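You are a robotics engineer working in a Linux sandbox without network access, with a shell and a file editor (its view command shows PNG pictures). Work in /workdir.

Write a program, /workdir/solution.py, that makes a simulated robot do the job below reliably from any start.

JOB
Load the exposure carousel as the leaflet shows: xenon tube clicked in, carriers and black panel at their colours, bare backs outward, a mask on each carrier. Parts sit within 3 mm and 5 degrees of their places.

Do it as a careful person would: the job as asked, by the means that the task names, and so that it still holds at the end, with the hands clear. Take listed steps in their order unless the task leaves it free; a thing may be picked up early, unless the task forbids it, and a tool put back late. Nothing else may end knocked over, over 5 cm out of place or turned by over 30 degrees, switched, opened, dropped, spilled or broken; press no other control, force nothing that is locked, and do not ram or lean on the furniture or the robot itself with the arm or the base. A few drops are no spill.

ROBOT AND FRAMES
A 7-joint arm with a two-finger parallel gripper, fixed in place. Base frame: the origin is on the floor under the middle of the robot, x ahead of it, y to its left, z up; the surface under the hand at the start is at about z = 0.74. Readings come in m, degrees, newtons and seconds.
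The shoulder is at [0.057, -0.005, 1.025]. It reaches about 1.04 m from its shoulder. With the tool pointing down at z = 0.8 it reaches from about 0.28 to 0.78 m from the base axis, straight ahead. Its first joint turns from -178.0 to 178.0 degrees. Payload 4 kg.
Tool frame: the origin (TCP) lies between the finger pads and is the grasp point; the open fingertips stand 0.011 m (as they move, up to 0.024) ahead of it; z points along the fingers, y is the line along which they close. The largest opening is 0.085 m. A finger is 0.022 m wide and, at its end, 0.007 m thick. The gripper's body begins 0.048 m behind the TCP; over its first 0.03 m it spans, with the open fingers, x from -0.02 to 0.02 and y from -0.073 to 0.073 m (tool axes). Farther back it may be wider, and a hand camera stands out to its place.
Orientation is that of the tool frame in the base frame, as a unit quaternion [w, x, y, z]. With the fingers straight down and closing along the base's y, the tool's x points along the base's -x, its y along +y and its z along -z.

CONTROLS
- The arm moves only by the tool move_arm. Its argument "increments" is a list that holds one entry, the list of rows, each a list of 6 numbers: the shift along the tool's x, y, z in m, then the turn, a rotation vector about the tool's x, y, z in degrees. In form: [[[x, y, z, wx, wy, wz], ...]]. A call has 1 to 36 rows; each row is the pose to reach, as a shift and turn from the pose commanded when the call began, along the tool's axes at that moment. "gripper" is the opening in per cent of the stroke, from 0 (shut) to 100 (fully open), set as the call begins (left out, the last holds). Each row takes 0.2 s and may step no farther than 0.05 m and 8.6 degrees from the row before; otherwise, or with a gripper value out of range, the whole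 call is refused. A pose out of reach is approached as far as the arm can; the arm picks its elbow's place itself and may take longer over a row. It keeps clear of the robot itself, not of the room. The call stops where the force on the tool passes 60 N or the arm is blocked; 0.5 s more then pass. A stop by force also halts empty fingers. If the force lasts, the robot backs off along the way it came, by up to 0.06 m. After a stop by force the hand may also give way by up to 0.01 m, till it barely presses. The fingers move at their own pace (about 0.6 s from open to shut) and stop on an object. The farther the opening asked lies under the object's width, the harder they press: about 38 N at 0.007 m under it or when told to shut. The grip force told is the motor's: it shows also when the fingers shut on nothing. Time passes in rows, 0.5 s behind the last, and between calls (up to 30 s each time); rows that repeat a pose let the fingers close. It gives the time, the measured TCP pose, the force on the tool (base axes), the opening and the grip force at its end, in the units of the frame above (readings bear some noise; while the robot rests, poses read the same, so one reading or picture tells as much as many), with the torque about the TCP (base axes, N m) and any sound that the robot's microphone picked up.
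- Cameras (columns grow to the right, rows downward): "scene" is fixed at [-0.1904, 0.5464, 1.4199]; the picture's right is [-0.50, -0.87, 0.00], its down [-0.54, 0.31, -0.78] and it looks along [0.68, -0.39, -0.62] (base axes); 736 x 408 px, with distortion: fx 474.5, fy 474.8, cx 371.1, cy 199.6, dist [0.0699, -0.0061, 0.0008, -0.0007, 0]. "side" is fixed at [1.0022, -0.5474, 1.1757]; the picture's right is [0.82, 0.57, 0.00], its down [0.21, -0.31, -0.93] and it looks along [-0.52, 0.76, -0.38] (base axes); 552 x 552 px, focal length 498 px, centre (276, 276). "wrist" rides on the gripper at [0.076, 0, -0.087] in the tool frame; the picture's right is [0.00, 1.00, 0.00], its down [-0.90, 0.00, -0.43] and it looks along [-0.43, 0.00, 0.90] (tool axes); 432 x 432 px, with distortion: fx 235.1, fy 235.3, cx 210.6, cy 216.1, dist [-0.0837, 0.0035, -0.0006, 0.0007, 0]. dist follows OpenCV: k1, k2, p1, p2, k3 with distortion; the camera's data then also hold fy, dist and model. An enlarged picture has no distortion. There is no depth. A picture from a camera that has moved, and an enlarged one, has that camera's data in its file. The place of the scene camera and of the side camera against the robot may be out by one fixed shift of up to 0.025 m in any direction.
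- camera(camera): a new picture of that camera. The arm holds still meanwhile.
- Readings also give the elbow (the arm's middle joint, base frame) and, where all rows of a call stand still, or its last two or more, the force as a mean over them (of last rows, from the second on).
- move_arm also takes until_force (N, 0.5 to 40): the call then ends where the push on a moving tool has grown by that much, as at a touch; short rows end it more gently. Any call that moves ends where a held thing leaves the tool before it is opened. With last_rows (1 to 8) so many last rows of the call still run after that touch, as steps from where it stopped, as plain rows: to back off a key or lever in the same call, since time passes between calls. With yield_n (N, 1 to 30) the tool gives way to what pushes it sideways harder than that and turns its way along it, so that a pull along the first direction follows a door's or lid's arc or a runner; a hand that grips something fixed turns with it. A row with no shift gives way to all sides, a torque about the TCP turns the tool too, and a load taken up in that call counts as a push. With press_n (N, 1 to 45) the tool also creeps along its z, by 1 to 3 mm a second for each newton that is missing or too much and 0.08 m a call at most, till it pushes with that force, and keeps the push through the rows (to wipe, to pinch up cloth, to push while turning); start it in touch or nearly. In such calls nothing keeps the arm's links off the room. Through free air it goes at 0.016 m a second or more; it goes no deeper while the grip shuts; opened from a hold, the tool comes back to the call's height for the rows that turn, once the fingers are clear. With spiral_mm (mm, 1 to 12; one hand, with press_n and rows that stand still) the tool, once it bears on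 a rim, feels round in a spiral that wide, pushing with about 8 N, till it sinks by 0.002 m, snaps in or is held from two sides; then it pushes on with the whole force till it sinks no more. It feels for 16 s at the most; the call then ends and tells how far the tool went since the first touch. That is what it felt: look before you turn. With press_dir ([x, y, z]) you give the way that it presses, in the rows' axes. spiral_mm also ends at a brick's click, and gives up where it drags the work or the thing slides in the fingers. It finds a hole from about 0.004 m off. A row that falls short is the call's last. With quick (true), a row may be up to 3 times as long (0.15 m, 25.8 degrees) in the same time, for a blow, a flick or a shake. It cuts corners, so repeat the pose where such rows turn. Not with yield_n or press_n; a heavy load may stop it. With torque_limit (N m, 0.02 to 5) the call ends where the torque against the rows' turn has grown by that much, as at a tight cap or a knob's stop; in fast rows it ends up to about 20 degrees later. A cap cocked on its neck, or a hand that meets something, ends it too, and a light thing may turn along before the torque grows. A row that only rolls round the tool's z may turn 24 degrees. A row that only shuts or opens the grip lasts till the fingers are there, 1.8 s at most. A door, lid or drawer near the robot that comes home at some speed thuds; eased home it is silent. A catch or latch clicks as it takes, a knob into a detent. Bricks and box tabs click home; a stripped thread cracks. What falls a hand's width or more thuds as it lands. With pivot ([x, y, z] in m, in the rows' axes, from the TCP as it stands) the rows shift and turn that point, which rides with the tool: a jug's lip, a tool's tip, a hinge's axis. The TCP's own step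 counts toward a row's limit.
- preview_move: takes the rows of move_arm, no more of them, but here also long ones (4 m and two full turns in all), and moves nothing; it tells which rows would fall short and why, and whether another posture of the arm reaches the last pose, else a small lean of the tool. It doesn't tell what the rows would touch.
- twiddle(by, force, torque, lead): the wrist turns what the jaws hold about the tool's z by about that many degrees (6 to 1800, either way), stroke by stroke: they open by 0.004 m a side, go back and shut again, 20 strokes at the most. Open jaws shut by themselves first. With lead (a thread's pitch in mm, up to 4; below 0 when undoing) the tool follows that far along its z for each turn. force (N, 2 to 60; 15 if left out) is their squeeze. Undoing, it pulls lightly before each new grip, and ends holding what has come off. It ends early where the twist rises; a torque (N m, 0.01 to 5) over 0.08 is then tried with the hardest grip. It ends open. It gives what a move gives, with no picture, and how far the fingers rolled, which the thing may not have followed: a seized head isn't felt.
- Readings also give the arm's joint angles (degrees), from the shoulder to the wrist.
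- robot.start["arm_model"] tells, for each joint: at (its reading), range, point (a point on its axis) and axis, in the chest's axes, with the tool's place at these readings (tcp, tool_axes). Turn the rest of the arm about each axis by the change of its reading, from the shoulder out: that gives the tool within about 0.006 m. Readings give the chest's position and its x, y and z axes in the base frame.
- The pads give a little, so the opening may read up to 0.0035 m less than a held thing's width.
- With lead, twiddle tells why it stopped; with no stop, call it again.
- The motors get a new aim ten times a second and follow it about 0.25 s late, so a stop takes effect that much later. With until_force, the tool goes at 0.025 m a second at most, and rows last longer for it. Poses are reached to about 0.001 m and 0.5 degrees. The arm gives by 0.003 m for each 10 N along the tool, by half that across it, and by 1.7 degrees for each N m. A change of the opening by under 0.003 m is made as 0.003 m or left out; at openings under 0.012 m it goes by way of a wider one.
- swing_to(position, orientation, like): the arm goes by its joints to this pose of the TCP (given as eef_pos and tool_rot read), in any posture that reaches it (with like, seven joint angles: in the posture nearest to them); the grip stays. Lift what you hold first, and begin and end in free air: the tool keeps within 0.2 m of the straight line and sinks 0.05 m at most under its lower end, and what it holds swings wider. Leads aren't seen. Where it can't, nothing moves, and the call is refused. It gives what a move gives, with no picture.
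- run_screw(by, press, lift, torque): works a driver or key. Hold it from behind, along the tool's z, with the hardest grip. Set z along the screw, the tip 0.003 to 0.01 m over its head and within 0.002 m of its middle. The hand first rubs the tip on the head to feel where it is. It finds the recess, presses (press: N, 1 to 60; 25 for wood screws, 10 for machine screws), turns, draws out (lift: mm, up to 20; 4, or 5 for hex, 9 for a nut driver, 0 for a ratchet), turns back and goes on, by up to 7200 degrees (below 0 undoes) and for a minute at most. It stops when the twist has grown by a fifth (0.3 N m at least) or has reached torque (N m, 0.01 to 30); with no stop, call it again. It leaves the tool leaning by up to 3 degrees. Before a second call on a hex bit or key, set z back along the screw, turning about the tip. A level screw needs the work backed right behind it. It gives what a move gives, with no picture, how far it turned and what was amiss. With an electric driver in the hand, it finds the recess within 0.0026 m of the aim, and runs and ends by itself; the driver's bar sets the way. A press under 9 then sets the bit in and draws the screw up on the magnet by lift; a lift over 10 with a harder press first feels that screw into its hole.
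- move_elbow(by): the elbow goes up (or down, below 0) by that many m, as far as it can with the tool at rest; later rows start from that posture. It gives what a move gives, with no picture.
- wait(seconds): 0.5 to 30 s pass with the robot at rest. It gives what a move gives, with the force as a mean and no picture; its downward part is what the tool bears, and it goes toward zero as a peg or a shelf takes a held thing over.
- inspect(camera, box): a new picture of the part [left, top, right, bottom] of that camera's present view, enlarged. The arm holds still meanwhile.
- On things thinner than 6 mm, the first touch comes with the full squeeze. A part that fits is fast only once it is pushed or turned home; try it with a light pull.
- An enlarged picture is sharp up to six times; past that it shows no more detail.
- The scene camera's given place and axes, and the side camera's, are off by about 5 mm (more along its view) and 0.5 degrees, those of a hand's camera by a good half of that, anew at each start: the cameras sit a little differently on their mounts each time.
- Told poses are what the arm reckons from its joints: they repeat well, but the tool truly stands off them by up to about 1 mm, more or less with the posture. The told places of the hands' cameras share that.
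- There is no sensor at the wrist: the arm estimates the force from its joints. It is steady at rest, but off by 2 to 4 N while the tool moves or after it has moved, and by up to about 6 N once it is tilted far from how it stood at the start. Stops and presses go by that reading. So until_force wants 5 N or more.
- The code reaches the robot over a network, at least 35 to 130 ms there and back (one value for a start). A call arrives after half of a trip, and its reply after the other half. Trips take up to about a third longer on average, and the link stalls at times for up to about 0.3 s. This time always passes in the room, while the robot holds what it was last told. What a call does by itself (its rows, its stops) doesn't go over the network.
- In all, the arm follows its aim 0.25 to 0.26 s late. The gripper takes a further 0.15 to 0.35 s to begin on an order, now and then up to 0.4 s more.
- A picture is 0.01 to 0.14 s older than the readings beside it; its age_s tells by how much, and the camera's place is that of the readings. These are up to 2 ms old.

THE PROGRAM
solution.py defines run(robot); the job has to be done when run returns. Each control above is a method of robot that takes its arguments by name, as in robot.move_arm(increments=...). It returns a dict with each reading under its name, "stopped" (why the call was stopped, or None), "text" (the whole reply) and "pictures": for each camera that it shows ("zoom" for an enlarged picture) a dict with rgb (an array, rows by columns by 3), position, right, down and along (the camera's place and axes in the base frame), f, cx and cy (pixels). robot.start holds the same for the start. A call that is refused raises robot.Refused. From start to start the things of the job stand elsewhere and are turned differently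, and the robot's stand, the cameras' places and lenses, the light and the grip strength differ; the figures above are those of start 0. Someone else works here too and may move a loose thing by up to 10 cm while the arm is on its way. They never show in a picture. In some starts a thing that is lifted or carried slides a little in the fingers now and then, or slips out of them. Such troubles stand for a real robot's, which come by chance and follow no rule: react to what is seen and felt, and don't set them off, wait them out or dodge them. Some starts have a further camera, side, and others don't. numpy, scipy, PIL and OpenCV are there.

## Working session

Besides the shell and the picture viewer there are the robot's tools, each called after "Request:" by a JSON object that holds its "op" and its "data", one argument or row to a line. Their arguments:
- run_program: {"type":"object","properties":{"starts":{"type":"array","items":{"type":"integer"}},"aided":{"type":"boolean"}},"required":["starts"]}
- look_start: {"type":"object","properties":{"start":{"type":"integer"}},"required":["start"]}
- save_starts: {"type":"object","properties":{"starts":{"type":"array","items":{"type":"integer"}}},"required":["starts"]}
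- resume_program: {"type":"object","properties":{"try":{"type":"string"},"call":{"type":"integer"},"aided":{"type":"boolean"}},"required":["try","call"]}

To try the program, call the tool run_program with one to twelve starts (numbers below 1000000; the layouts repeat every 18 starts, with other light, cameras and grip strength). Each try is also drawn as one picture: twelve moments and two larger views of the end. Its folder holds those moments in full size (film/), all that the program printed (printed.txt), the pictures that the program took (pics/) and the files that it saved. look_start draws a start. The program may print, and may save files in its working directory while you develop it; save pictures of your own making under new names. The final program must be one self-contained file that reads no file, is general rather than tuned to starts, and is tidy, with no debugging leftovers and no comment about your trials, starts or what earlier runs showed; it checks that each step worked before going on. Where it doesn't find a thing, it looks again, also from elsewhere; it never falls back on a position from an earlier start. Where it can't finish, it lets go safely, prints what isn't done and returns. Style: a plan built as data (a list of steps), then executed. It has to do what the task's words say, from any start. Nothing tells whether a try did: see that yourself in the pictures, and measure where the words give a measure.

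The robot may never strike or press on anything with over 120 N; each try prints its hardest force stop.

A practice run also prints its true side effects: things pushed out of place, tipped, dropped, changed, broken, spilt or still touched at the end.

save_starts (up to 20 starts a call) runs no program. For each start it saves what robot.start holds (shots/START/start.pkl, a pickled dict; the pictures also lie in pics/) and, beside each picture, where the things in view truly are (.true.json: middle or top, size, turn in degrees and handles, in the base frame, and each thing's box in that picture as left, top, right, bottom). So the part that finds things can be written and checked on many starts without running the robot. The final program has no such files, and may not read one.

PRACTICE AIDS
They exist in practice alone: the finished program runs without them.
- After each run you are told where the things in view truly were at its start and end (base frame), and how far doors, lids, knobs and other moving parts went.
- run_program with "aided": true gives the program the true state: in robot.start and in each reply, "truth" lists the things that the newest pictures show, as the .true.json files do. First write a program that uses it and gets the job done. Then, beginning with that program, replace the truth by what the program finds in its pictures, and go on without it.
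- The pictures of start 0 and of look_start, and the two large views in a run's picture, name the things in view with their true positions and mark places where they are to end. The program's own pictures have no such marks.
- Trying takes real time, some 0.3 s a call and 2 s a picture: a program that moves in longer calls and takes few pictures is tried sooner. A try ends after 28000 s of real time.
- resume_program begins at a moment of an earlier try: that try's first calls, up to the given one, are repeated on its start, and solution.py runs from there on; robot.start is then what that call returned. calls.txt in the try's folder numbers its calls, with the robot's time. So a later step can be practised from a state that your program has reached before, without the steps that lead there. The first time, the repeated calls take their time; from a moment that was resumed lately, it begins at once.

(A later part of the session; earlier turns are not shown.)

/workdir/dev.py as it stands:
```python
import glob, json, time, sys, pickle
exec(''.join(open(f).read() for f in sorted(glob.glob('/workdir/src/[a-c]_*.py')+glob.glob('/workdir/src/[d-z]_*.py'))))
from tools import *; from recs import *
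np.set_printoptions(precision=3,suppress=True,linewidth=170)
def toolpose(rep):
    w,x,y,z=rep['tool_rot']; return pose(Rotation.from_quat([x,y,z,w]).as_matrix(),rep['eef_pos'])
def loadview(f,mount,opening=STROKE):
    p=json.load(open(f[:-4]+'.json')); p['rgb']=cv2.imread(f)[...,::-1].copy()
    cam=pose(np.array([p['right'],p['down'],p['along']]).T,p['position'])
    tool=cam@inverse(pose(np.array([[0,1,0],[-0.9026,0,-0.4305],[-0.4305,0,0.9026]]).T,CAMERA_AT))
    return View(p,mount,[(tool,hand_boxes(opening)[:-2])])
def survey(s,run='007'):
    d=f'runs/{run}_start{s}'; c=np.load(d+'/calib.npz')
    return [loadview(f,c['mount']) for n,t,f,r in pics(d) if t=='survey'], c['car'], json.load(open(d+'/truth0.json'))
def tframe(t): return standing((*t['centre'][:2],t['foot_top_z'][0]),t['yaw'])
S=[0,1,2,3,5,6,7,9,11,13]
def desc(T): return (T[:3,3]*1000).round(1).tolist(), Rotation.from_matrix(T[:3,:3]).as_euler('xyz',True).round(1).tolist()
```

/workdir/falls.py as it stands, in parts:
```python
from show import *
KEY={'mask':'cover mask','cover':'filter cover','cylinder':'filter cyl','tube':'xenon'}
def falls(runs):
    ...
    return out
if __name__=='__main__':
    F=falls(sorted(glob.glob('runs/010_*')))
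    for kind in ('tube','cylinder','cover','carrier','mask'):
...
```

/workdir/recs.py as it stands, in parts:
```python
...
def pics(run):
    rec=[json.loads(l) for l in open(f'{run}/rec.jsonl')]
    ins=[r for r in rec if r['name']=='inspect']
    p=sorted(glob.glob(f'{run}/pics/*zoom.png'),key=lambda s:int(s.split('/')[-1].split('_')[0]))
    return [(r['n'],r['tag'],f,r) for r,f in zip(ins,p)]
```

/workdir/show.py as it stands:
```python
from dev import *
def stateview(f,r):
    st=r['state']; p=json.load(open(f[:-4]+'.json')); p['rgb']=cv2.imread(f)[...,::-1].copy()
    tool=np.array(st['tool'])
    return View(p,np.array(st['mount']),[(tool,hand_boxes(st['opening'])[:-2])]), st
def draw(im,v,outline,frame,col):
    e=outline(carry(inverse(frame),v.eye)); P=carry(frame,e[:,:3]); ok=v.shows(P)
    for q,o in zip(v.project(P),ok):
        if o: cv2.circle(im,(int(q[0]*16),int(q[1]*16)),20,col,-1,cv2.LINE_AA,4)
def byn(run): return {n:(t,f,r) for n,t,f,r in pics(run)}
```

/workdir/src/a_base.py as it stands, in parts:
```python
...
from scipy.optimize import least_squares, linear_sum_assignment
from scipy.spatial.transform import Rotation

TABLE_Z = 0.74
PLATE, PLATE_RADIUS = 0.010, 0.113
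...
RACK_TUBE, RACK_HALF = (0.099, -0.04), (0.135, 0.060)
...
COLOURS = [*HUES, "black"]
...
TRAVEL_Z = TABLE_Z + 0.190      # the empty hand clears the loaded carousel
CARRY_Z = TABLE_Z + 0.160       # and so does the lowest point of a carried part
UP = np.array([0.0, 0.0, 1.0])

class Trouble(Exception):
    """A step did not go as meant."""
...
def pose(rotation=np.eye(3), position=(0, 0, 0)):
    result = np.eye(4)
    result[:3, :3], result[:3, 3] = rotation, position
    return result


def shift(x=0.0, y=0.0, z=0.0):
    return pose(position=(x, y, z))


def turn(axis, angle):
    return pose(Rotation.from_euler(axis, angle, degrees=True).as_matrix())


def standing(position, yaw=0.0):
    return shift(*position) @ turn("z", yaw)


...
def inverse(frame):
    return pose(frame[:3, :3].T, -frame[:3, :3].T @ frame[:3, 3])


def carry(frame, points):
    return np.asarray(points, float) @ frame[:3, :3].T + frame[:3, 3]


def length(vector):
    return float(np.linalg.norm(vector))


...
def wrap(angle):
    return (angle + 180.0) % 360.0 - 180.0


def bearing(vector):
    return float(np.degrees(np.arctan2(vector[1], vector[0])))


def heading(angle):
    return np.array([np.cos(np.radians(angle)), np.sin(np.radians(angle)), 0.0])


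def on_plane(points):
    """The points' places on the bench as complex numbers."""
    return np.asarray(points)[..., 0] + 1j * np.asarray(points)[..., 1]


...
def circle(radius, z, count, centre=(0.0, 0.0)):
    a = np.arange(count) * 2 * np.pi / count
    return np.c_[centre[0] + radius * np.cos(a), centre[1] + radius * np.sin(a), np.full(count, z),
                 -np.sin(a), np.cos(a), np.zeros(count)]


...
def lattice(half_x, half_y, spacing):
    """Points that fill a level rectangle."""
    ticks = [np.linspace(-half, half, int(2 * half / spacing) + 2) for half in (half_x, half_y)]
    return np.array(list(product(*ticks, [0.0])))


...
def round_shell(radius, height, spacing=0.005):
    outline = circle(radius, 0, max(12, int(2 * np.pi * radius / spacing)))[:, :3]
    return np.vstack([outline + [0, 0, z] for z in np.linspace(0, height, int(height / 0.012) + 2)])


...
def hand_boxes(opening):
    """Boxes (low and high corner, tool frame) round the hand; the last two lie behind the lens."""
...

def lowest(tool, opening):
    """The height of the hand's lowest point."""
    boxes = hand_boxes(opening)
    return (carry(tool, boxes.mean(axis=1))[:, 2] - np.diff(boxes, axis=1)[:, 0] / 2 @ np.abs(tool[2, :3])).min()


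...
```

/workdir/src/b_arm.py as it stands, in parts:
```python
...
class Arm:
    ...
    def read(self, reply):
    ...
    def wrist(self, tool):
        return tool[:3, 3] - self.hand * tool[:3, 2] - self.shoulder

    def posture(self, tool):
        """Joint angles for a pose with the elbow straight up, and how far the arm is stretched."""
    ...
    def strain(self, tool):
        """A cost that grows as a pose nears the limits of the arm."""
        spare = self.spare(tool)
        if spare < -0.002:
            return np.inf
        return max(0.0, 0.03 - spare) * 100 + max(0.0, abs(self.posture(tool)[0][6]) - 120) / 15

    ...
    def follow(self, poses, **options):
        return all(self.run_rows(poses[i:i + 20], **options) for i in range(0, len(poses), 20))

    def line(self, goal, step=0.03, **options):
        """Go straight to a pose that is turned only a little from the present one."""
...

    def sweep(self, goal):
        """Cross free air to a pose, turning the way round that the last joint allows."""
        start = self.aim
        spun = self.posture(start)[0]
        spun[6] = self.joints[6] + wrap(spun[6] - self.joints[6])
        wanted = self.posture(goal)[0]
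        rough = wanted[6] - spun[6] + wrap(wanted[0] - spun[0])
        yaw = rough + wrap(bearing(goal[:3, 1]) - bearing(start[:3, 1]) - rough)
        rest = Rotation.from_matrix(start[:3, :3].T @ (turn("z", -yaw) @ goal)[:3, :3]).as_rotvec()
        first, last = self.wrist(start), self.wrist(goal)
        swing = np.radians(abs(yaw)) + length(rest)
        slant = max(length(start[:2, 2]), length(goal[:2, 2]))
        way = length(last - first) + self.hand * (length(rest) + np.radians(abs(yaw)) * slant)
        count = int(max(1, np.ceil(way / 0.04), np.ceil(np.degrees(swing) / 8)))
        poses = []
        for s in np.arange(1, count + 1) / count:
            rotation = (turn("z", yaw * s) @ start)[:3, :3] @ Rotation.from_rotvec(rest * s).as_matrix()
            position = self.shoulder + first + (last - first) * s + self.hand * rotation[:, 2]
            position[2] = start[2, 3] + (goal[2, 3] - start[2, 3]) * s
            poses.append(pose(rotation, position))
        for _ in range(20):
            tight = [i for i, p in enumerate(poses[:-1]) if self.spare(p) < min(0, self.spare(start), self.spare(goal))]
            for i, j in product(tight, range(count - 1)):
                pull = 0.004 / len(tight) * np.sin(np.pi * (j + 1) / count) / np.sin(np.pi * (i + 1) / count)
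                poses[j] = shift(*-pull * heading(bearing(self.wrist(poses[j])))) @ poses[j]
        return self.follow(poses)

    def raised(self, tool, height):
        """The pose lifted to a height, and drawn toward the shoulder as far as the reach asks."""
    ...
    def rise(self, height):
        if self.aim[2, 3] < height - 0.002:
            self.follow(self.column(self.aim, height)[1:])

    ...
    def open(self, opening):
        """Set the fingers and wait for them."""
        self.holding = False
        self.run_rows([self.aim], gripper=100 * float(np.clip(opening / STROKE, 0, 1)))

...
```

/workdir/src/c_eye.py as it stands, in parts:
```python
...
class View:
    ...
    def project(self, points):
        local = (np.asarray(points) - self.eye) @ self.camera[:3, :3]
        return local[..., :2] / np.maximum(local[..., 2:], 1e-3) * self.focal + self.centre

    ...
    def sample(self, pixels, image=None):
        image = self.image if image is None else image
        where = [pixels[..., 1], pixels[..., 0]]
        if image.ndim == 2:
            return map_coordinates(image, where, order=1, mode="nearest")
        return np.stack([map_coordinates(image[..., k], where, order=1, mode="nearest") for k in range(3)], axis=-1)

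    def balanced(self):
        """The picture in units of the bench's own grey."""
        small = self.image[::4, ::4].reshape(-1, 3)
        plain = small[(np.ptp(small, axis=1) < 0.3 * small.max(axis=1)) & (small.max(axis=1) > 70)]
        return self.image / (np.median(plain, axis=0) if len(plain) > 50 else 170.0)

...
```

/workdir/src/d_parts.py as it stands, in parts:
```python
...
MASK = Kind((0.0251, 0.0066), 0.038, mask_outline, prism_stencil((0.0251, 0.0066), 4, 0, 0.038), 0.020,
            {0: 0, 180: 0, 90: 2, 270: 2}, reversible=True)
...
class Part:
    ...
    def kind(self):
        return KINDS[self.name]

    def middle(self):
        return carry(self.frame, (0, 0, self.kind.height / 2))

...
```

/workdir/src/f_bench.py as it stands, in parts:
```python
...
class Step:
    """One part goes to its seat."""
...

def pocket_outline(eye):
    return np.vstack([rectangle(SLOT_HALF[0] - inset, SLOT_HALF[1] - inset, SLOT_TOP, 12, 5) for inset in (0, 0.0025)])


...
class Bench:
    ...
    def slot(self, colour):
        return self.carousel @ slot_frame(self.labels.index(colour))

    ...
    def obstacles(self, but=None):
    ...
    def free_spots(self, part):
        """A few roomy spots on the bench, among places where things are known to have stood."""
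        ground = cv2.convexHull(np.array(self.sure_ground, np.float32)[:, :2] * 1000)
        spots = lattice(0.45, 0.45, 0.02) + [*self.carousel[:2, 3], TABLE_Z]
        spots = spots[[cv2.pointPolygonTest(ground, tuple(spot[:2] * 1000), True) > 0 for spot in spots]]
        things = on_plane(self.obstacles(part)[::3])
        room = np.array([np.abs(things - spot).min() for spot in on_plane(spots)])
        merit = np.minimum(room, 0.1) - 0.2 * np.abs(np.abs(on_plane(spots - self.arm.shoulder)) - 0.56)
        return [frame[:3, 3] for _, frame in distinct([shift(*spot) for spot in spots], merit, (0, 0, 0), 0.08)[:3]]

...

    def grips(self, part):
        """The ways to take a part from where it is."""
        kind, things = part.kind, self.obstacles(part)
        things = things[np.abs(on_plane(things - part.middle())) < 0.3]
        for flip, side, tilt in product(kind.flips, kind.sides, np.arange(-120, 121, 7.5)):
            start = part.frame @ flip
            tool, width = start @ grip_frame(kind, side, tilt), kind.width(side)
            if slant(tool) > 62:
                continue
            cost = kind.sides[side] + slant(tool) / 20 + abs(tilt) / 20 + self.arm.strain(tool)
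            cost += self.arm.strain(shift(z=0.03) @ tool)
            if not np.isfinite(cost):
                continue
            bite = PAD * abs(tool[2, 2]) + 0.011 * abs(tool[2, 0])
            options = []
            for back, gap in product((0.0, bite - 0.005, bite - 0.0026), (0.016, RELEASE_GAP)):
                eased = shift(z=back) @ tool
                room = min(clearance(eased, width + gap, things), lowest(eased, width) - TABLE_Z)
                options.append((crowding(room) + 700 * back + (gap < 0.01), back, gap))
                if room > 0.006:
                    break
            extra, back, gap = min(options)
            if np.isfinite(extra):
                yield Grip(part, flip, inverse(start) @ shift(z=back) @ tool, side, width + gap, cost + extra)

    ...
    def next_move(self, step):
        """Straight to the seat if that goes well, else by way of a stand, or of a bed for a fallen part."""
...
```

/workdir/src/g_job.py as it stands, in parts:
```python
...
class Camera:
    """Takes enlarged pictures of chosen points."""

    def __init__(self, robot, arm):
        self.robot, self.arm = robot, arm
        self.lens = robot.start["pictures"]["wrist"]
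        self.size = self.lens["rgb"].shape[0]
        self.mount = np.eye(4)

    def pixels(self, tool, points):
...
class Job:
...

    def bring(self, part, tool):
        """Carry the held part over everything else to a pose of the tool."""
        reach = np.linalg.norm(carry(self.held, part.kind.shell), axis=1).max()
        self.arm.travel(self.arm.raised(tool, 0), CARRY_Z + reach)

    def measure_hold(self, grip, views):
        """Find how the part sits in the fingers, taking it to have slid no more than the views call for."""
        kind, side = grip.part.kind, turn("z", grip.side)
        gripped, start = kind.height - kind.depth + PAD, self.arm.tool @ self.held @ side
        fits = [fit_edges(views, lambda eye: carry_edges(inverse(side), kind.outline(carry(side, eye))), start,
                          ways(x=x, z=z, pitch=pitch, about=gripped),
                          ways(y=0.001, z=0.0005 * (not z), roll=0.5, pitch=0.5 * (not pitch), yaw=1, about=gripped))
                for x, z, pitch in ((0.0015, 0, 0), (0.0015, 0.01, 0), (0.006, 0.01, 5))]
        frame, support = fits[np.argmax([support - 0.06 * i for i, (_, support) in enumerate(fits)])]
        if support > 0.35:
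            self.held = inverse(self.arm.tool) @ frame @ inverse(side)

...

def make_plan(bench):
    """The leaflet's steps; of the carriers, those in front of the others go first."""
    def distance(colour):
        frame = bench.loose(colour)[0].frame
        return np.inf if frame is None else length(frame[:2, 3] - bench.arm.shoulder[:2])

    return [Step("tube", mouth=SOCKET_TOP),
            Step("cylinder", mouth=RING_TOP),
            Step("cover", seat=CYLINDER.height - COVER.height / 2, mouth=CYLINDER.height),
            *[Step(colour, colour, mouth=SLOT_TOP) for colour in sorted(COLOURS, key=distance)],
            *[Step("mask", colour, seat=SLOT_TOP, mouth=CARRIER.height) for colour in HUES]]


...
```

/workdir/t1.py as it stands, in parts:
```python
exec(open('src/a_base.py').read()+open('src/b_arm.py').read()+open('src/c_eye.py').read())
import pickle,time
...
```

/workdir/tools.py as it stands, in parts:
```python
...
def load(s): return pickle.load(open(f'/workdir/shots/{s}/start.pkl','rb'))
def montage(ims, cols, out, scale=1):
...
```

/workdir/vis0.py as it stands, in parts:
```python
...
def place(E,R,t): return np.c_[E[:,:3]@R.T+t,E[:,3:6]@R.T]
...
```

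```bash
cd /workdir && python3 - <<'E'
def sub(p,a,b):
    s=open(p).read(); assert s.count(a)==1,(p,a,s.count(a)); open(p,'w').write(s.replace(a,b))
sub('src/a_base.py','''CARRY_Z = TABLE_Z + 0.160       # and so does the lowest point of a carried part
''','''CARRY_Z = TABLE_Z + 0.050       # the foot of a carried part clears the masks and holders on the bench
BERTH = 0.008                   # the room left between a carried part, or the hand, and taller things
''')
sub('src/a_base.py','''from scipy.spatial.transform''','''from scipy.sparse.csgraph import dijkstra
from scipy.spatial import cKDTree
from scipy.spatial.transform''')
sub('src/a_base.py','''def lowest(tool, opening):''','''def hand_points(opening):
    shares = np.array(list(product(np.linspace(0, 1, 5), repeat=3)))
    return np.vstack([low + shares * (high - low) for low, high in hand_boxes(opening)])


def lowest(tool, opening):''')
s=open('src/b_arm.py').read()
a=s.index('    def sweep(self, goal):'); b=s.index('        for _ in range(20):\n            tight')
s=s[:a]+'''    def turning(self, goal):
        """The turn to a pose, the way round that the last joint allows: orientations by share, and its size."""
        start = self.aim
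        spun = self.posture(start)[0]
        spun[6] = self.joints[6] + wrap(spun[6] - self.joints[6])
        wanted = self.posture(goal)[0]
        rough = wanted[6] - spun[6] + wrap(wanted[0] - spun[0])
        yaw = rough + wrap(bearing(goal[:3, 1]) - bearing(start[:3, 1]) - rough)
        rest = Rotation.from_matrix(start[:3, :3].T @ (turn("z", -yaw) @ goal)[:3, :3]).as_rotvec()

        def turned(share):
            return (turn("z", yaw * share) @ start)[:3, :3] @ Rotation.from_rotvec(rest * share).as_matrix()

        return turned, abs(yaw) + np.degrees(length(rest))

    def thread(self, corners, goal):
        """Go from corner to corner with the TCP, turning as goal has it wherever the reach allows."""
        turned, angle = self.turning(goal)
        lengths = np.linalg.norm(np.diff(corners, axis=0), axis=1)
        progress = np.cumsum(np.r_[0, lengths]) / lengths.sum()

        def legs(shares):
            counts = np.ceil(np.maximum(lengths / 0.025, np.diff(shares) * angle / 7.5)).astype(int)
            return [[pose(turned(shares[i] + s * (shares[i + 1] - shares[i])), corners[i] + s * (corners[i + 1] - corners[i]))
                     for s in np.arange(1, count + 1) / count] for i, count in enumerate(counts) if count]

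        choices = [legs(progress ** power) for power in (1, 2, 5, 0.5, 0.2)]
        best = max(choices, key=lambda choice: min(0.0, *map(self.spare, sum(choice, []))))
        return all(self.follow([self.raised(tool, 0) for tool in leg]) for leg in best)

    def sweep(self, goal):
        """Cross free air to a pose."""
        start, (turned, angle) = self.aim, self.turning(goal)
        first, last = self.wrist(start), self.wrist(goal)
        slant = max(length(start[:2, 2]), length(goal[:2, 2]))
        way = length(last - first) + self.hand * np.radians(angle) * slant
        count = int(max(1, np.ceil(way / 0.04), np.ceil(angle / 8)))
        poses = []
        for s in np.arange(1, count + 1) / count:
            position = self.shoulder + first + (last - first) * s + self.hand * turned(s)[:, 2]
            position[2] = start[2, 3] + (goal[2, 3] - start[2, 3]) * s
            poses.append(pose(turned(s), position))
'''+s[b:]
open('src/b_arm.py','w').write(s)
sub('src/f_bench.py','''        ground = cv2.convexHull(np.array(self.sure_ground, np.float32)[:, :2] * 1000)
        spots = lattice(0.45, 0.45, 0.02) + [*self.carousel[:2, 3], TABLE_Z]
        spots = spots[[cv2.pointPolygonTest(ground, tuple(spot[:2] * 1000), True) > 0 for spot in spots]]
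''','''        spots = lattice(0.45, 0.45, 0.02) + [*self.carousel[:2, 3], TABLE_Z]
        spots = spots[within(self.sure_ground, spots)]
''')
sub('src/f_bench.py','''def pocket_outline(eye):''','''def within(corners, points):
    """Which points lie over the area that the corners span."""
    area = cv2.convexHull(np.array(corners, np.float32)[:, :2] * 1000)
    return np.array([cv2.pointPolygonTest(area, tuple(point[:2] * 1000), False) >= 0 for point in points])


def headroom(things, body, places):
    """How high the TCP must be at each place for body (points about it) to clear the things, however it is turned."""
    spread = np.abs(on_plane(body))
    order = np.argsort(spread)
    under = np.minimum.accumulate(body[order[::-1], 2])[::-1]
    heights = np.full(len(places), CARRY_Z - under[0])
    for top in np.arange(things[:, 2].max(), CARRY_Z - BERTH, -0.004):
        gaps = cKDTree(things[things[:, 2] > top - 0.004, :2]).query(places[:, :2], distance_upper_bound=0.3)[0]
        heights = np.maximum(heights, top + BERTH - np.interp(gaps - BERTH, spread[order], under, right=1.0))
    return heights


def pocket_outline(eye):''')
sub('src/f_bench.py','''    def grips(self, part):''','''    def route(self, part, body, start, end):
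        """The TCP's corners for carrying a part low over known ground, round tall things where it can, else over."""
        ground = np.vstack([self.sure_ground, carry(self.carousel, round_shell(PLATE_RADIUS, 0)), start, end])
        stops = np.array(list(product(np.arange(-0.539, 0.9, 0.022), np.arange(-0.66, 0.66, 0.022), [0.0])))
        stops = carry(self.rack, stops)[:, :2]
        stops = stops[np.abs(on_plane(stops - start[:2])) + np.abs(on_plane(stops - end[:2])) < length((end - start)[:2]) + 0.14]
        stops = np.vstack([start[:2], end[:2], stops[within(ground, stops)]])
        low, cell = stops.min(axis=0), 0.004
        grid = np.stack(np.meshgrid(*[np.arange(a, b + 2 * cell, cell) for a, b in zip(low, stops.max(axis=0))], indexing="ij"), axis=-1)
        needed = headroom(self.obstacles(part), body, grid.reshape(-1, 2)).reshape(grid.shape[:2])
        lengths, heights = np.abs(on_plane(stops[:, None] - stops)), 0.0
        for share in np.linspace(0, 1, 50):
            cells = np.rint((stops[:, None] + share * (stops - stops[:, None]) - low) / cell).astype(int)
            heights = np.maximum(heights, needed[cells[..., 0], cells[..., 1]])
        costs = np.where(lengths < 0.3, lengths * (1 + 60 * (heights - needed.min())) + 0.03, np.inf)
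        toward_end, path = dijkstra(costs, indices=1, return_predecessors=True)[1], [0]
        while path[-1] != 1:
            path.append(toward_end[path[-1]])
        levels = np.r_[start[2], heights[path[:-1], path[1:]], end[2]]
        levels = np.minimum(np.maximum.accumulate(levels), np.maximum.accumulate(levels[::-1])[::-1])
        levels[-2] = max(levels[-2:])
        return np.array([(*stops[stop], level) for i, level in enumerate(levels[1:-1]) for stop in path[i:i + 2]])

    def grips(self, part):''')
sub('src/f_bench.py','self.arm.strain(shift(z=0.03) @ tool)','self.arm.strain(shift(z=0.04) @ tool)')
s=open('src/g_job.py').read()
a=s.index('    def bring(self, part, tool):'); b=s.index('    def measure_hold(')
s=s[:a]+'''    def bring(self, part, tool):
        """Carry the held part to a pose of the tool, no higher than the things on the way call for."""
        arm, tool = self.arm, self.arm.raised(tool, 0)
        turned = arm.turning(tool)[0]
        body = np.vstack([hand_points(arm.opening), carry(self.held, part.kind.shell)])
        body = np.vstack([body @ turned(share).T for share in np.linspace(0, 1, 7)])
        corners = self.bench.route(part, body, arm.aim[:3, 3], tool[:3, 3])
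        arm.rise(corners[0, 2])
        corners[0] = arm.aim[:3, 3]
        if not (arm.thread(corners, tool) and arm.line(tool, 0.02)):
            raise Trouble("the arm did not get there with it")

'''+s[b:]
a=s.index('def make_plan(bench):'); b=s.index('    return [Step("tube"')
s=s[:a]+'''def make_plan(bench):
    """The leaflet's steps; the slots are filled from the far side toward the rack, which keeps the way clear."""
    def nearness(colour):
        return -length(bench.slot(colour)[:3, 3] - bench.rack[:3, 3])

'''+s[b:]
s=s.replace('sorted(COLOURS, key=distance)','sorted(COLOURS, key=nearness)')
open('src/g_job.py','w').write(s)
E
cat > t14.py <<'E'
from show import *
import matplotlib; matplotlib.use('Agg'); import matplotlib.pyplot as plt
class R: pass
def fromstate(s,st):
    r=R(); r.start=load(s%18); J=Job(r); B=J.bench; B.carousel=np.array(st['car']); B.rack=np.array(st['rack']); B.labels=st['labels']; J.camera.mount=np.array(st['mount'])
    for p,(n,f,pl) in zip(B.parts,st['parts']): p.frame=None if f is None else np.array(f); p.placed=pl
    B.sure_ground=[*carry(B.rack, lattice(*RACK_HALF, 1)), B.carousel[:3,3]]+[p.middle() for p in B.parts if p.frame is not None]
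    return J
if __name__=='__main__':
  fig,ax=plt.subplots(2,2,figsize=(13,13))
  for s,a in zip((5,6,7,9),ax.flat):
    st=[r for n,t,f,r in pics(f'runs/010_start{s}') if 'examine' in t][0]['state']; J=fromstate(s,st); B=J.bench
    o=B.obstacles(); a.plot(o[:,0],o[:,1],'.',ms=1,c='gray'); a.set_aspect('equal'); t=time.time()
    for step in make_plan(B):
        m=B.next_move(step); p=m.grip.part; p.frame=p.frame@m.grip.flip; J.arm.aim=p.frame@m.grip.hold; J.arm.joints=J.arm.posture(J.arm.aim)[0]; J.held=inverse(m.grip.hold)
        tool=shift(z=m.place.mouth+0.025)@m.place.frame@m.grip.hold
        if p.kind is MASK: tool=shift(*-0.05*heading(bearing(tool[:3,0])))@tool
        turned=J.arm.turning(tool)[0]; body=np.vstack([hand_points(m.grip.width),carry(J.held,p.kind.shell)]); body=np.vstack([body@turned(x).T for x in np.linspace(0,1,7)])
        c=B.route(p,body,J.arm.aim[:3,3],tool[:3,3]); foot=(c[::2,2]+body[:,2].min()-.74)*1000
        print(step.part[:3],'%.0f'%m.cost,foot.round().astype(int).tolist(),end=' ')
        for k in range(0,len(c),2): a.plot(c[k:k+2,0],c[k:k+2,1],c=step.part if step.part in COLOURS else 'c' if p.kind is MASK else 'm',lw=1 if foot[k//2]<80 else 3)
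        p.frame=m.place.frame; p.placed=True
    print(round(time.time()-t))
  plt.tight_layout(); plt.savefig('m1.png',dpi=80)
E
python3 t14.py
```

```text
Traceback (most recent call last):
  File "/workdir/t14.py", line 2, in <module>
    import matplotlib; matplotlib.use('Agg'); import matplotlib.pyplot as plt
    ^^^^^^^^^^^^^^^^^
ModuleNotFoundError: No module named 'matplotlib'
```

View /workdir/m1.png

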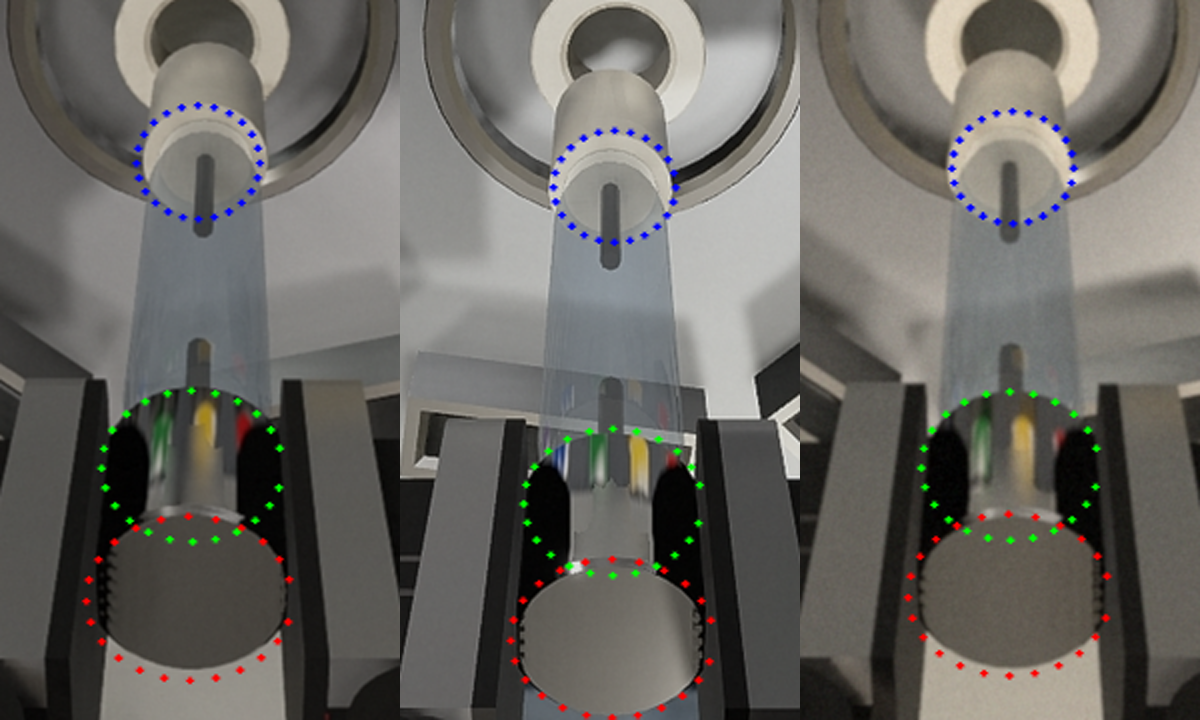

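```bash
cd /workdir && python3 - <<'E'
s=open('t14.py').read()
s=s.replace("import matplotlib; matplotlib.use('Agg'); import matplotlib.pyplot as plt\n","COL=dict(red=(0,0,255),orange=(0,140,255),yellow=(0,200,200),green=(0,180,0),blue=(255,0,0),purple=(200,0,160),black=(0,0,0),mask=(200,200,0))\n")
s=s.replace("fig,ax=plt.subplots(2,2,figsize=(13,13))","ims=[]").replace("for s,a in zip((5,6,7,9),ax.flat):","for s in (5,6,7,9):")
s=s.replace("a.plot(o[:,0],o[:,1],'.',ms=1,c='gray'); a.set_aspect('equal');","a=np.full((520,520,3),255,np.uint8); ims.append(a); px=lambda p:(int((p[0]-0.03)*600),int((0.73-p[1])*600)); [cv2.circle(a,px(q),0,(150,150,150)) for q in o];")
s=s.replace("a.plot(c[k:k+2,0],c[k:k+2,1],c=step.part if step.part in COLOURS else 'c' if p.kind is MASK else 'm',lw=1 if foot[k//2]<80 else 3)","cv2.line(a,px(c[k]),px(c[k+1]),COL.get(step.part,(255,0,255)),1 if foot[k//2]<80 else 2,cv2.LINE_AA)")
s=s.replace("plt.tight_layout(); plt.savefig('m1.png',dpi=80)","montage(ims,2,'m1.png')")
open('t14.py','w').write(s)
E
python3 t14.py
```

```text
tub 0 [50] cyl 0 [50, 130] cov 1 [50, 95, 160] gre 4 [50, 50, 50, 50, 51] yel 6 [50, 50, 50, 55] blu 3 [50, 50, 55] red 9 [50, 51] pur 3 [51] bla 4 [50, 51] ora 3 [51] mas 5 [51, 155] mas 5 [51, 85, 85, 155] mas 5 [51, 155] mas 5 [51, 85, 155] mas 5 [51, 85, 155] mas 11 [51, 85, 155] 7
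tub 0 [50] cyl 0 [50, 130] cov 5 [50, 77, 104, 160] gre 5 [50, 50, 50, 56] yel 6 [50, 50, 50, 51] blu 4 [50, 50, 51] red 9 [50, 51] pur 3 [51] bla 4 [50, 51] ora 3 [51] mas 5 [52, 85, 155] mas 5 [50, 51, 85, 85, 85, 155] mas 5 [51, 155] mas 7 [50, 85, 155] mas 12 [50, 63, 155] mas 13 [50, 63, 94, 141, 155] 6
tub 0 [50] cyl 0 [50, 130] cov 1 [50, 65, 95, 160] gre 4 [50, 50, 50, 50, 51] blu 6 [50, 50, 51] yel 6 [50, 51] pur 6 [51] red 10 [51] ora 3 [51] bla 3 [50, 51] mas 5 [50, 51, 85, 155] mas 5 [50, 51, 85, 155] mas 5 [50, 85, 155] mas 5 [51, 85, 155] mas 5 [50, 51, 85, 155] mas 9 [58, 58, 58, 61, 74, 74, 91, 155] 8
tub 0 [50] cyl 0 [50, 130] cov 4 [50, 72, 101, 160] gre 6 [52, 52, 52, 52, 58] yel 6 [50, 50, 50, 51] blu 3 [50, 55] red 11 [50, 50, 51] pur 3 [51] bla 5 [50, 51] ora 5 [50, 56] mas 5 [50, 51, 155] mas 5 [51, 51, 51, 85, 155] mas 5 [51, 85, 155] mas 5 [51, 85, 155] mas 8 [50, 62, 155] mas 9 [51, 58, 58, 58, 91, 155] 7
```

View /workdir/m1.png

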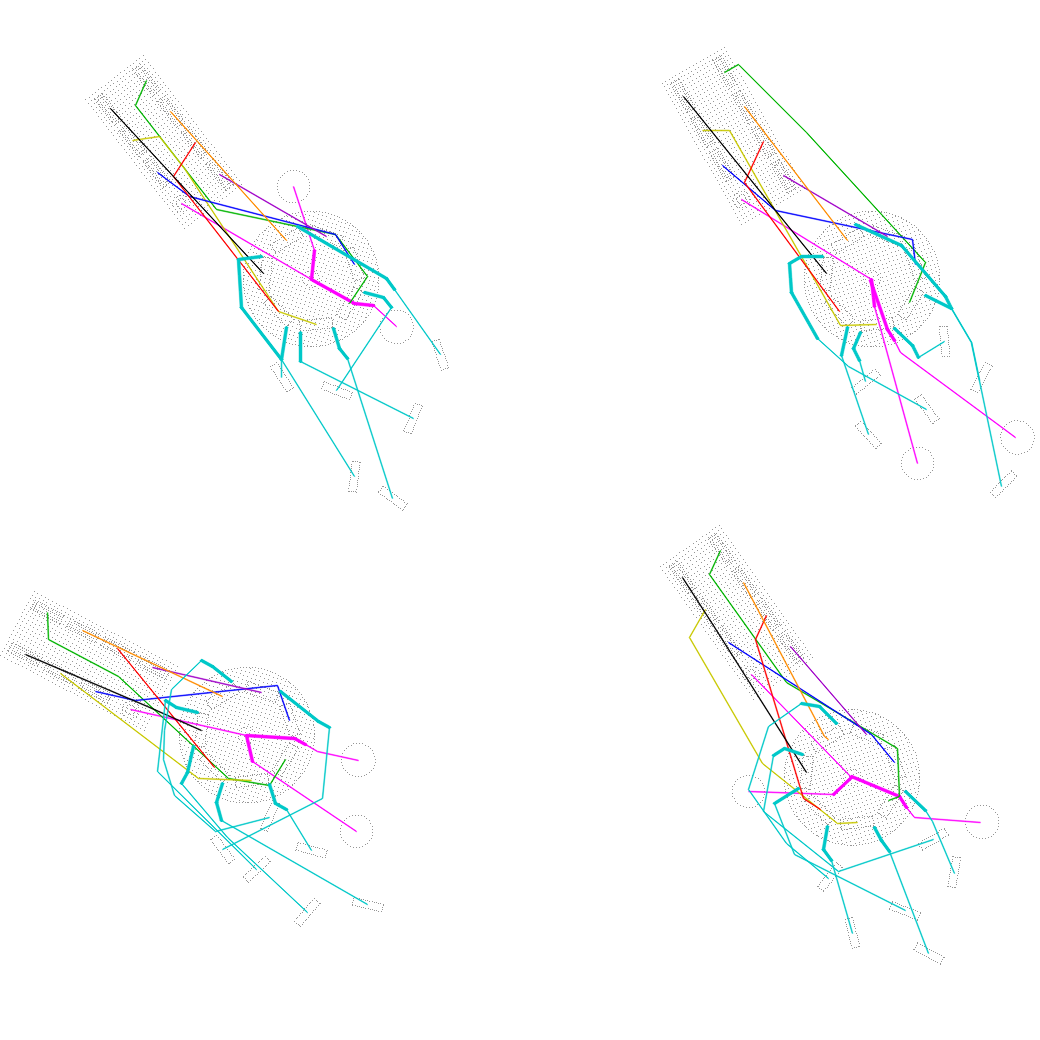

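```bash
cd /workdir && cat > t15.py <<'E'
from show import *
ims=[]
for s in range(18):
    st=load(s); p=st['pictures']['scene']; T=json.load(open(glob.glob(f'shots/{s}/pics/*scene*true.json')[0])); T=T if isinstance(T,list) else T.get('things',T)
    xs=np.arange(330)*0.003+0.05; ys=0.8-np.arange(330)*0.003
    P=np.stack([*np.meshgrid(xs,ys),np.full((330,330),.74)],-1)
    L=(P-p['position'])@np.array([p['right'],p['down'],p['along']]).T; f=L[...,:2]/L[...,2:]; r2=(f**2).sum(-1,keepdims=True); f=f*(1+p['dist'][0]*r2+p['dist'][1]*r2**2)
    uv=(f*p['f']+[p['cx'],p['cy']]).astype(np.float32)
    im=cv2.remap(np.ascontiguousarray(p['rgb'][...,::-1]),uv[...,0],uv[...,1],cv2.INTER_LINEAR)
    for t in T: cv2.circle(im,(int((t['centre'][0]-.05)/.003),int((.8-t['centre'][1])/.003)),2,(0,0,255),-1)
    cv2.putText(im,str(s),(5,20),0,.7,(0,255,255),2); cv2.line(im,(10,320),(43,320),(0,255,255),2); ims.append(im)
montage(ims[:12],4,'m1.png')
E
python3 t15.py
```

```text
(no output)
```

View /workdir/m1.png

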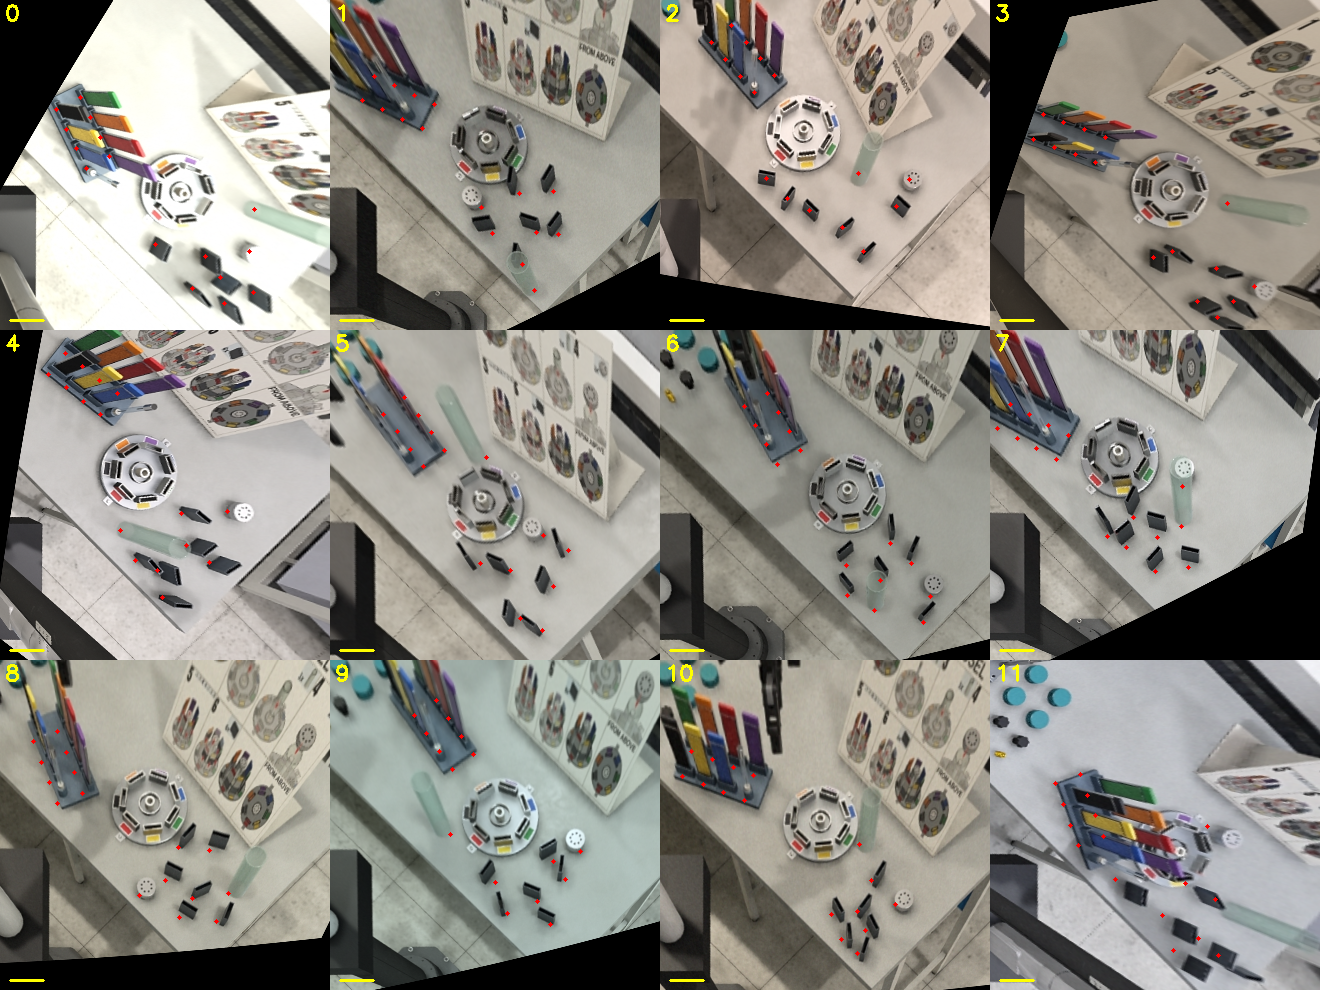

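```bash
cd /workdir && cat > t16.py <<'E'
from falls import *
F=falls(sorted(glob.glob('runs/010_*'))); ims=[]
L=[f for f in F if f['true'] and f['true']['tilt']>20 and f['true']['centre'][2]>.7]
L=[f for f in L if f['name'] in ('tube','cover')]+[f for f in L if f['name']=='cylinder'][:2]+[f for f in L if f['name'] in COLOURS][:15]
for f in L:
    n,fn,r=f['g'][2]; v,st=stateview(fn,r); q=v.project(np.array(f['true']['centre'])); im=cv2.imread(fn)
    im=cv2.resize(cv2.getRectSubPix(im,(170,170),(float(q[0]),float(q[1]))),(260,260),interpolation=cv2.INTER_CUBIC); cv2.putText(im,f['name']+' '+f['run'][-2:],(3,14),0,.5,(0,255,255),1); ims.append(im)
montage(ims,5,'m1.png'); print(L[5]['true'])
E
python3 t16.py
```

```text
{'name': 'yellow specimen carrier', 'centre': [0.313, 0.242, 0.744], 'size': [0.045, 0.008, 0.12], 'yaw': 4.0, 'tilt': 90, 'foot_top_z': [0.74, 0.748]}
```

View /workdir/m1.png

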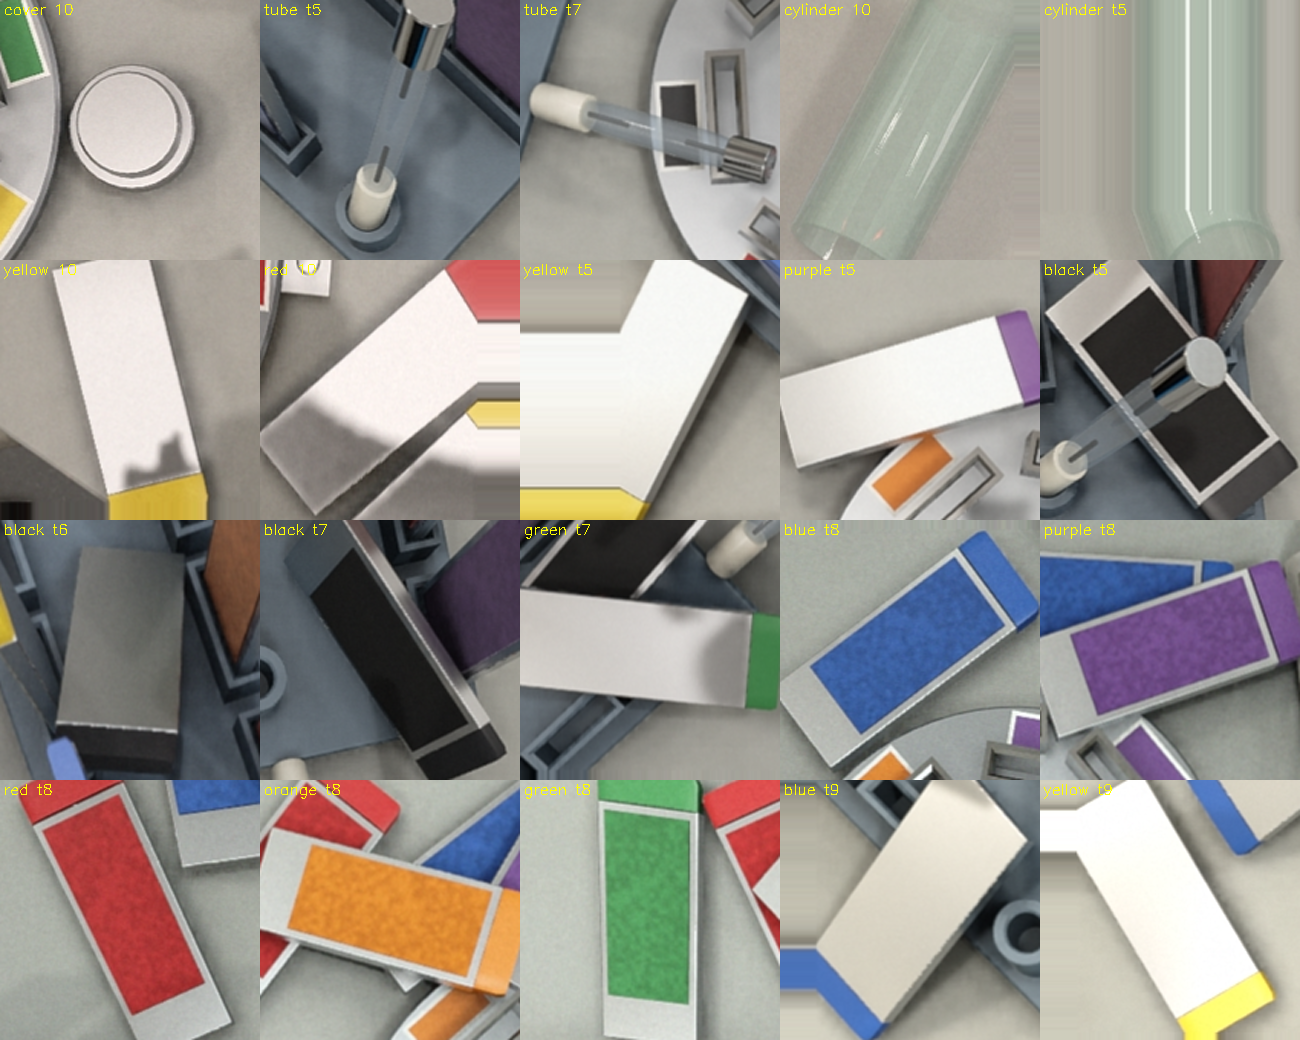

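```bash
cd /workdir && cat > t17.py <<'E'
from falls import *
F=falls(sorted(glob.glob('runs/010_*')))
# tube foot colours in the held-tube and fallen pictures
for f in F:
    if f['name']=='tube' and f['true']['tilt']==0:
        t=f['true']; fr=tframe(t); out=[]
        for n,fn,r in f['g']:
            v,st=stateview(fn,r); e=carry(inverse(fr),v.eye); d=heading(bearing(e))
            B=v.balanced(); out.append([v.sample(v.project(carry(fr,[0.008*d+[0,0,z]])),B)[0] for z in (0.02,0.05)])
        print(f['run'][-2:],np.median(out,axis=0).round(2).tolist())
f=[f for f in F if f['name']=='tube' and f['run'].endswith('7')][0]; v,_=stateview(*f['g'][2][1:]); q=v.project(np.array(f['true']['centre']))
B=v.balanced(); print([B[int(q[1]+(y-130)*170/260),int(q[0]+(x-130)*170/260)].round(2).tolist() for x,y in ((35,103),(115,125),(60,170),(180,220))])
ims=[]
f=[f for f in F if f['name']=='green' and f['run'].endswith('8')][0]; t=f['true']; print(t)
for n,fn,r in f['g'][2:3]:
    v,st=stateview(fn,r); fr=standing(t['centre'],t['yaw'])
    g=np.stack(np.meshgrid(np.arange(-.07,.07,.0002),np.arange(-.03,.03,.0002),[.004]),-1)[:,:,0][...,[1,0,2]]
    ims.append(v.sample(v.project(carry(fr,g))).astype(np.uint8)[...,::-1].copy())
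f=[f for f in F if f['name']=='cover' and f['true']['tilt']==180][0]; t=f['true']
for z in (0.01,0):
    v,st=stateview(*f['g'][2][1:]); g=np.stack(np.meshgrid(np.arange(-.035,.035,.0002),np.arange(-.03,.03,.0002),[z]),-1)[:,:,0]
    ims.append(v.sample(v.project(g+t['centre'])).astype(np.uint8)[...,::-1].copy())
cv2.imwrite('m1.png',np.hstack(ims))
E
python3 t17.py
```

```text
10 [[0.9100000262260437, 0.8899999856948853, 0.8500000238418579], [0.8999999761581421, 0.9100000262260437, 0.9100000262260437]]
t6 [[0.7099999785423279, 0.75, 0.7900000214576721], [0.8999999761581421, 0.9300000071525574, 0.9599999785423279]]
t8 [[0.9300000071525574, 0.9100000262260437, 0.8700000047683716], [0.8100000023841858, 0.8299999833106995, 0.8199999928474426]]
t9 [[0.8799999952316284, 0.7799999713897705, 0.7099999785423279], [0.7599999904632568, 0.7599999904632568, 0.7599999904632568]]
[[1.399999976158142, 1.3700000047683716, 1.340000033378601], [1.0700000524520874, 1.100000023841858, 1.149999976158142], [1.0299999713897705, 1.0299999713897705, 1.0099999904632568], [1.3799999952316284, 1.3799999952316284, 1.440000057220459]]
{'name': 'green specimen carrier', 'centre': [0.335, 0.558, 0.744], 'size': [0.045, 0.008, 0.12], 'yaw': -76.0, 'tilt': 90, 'foot_top_z': [0.74, 0.748]}
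```

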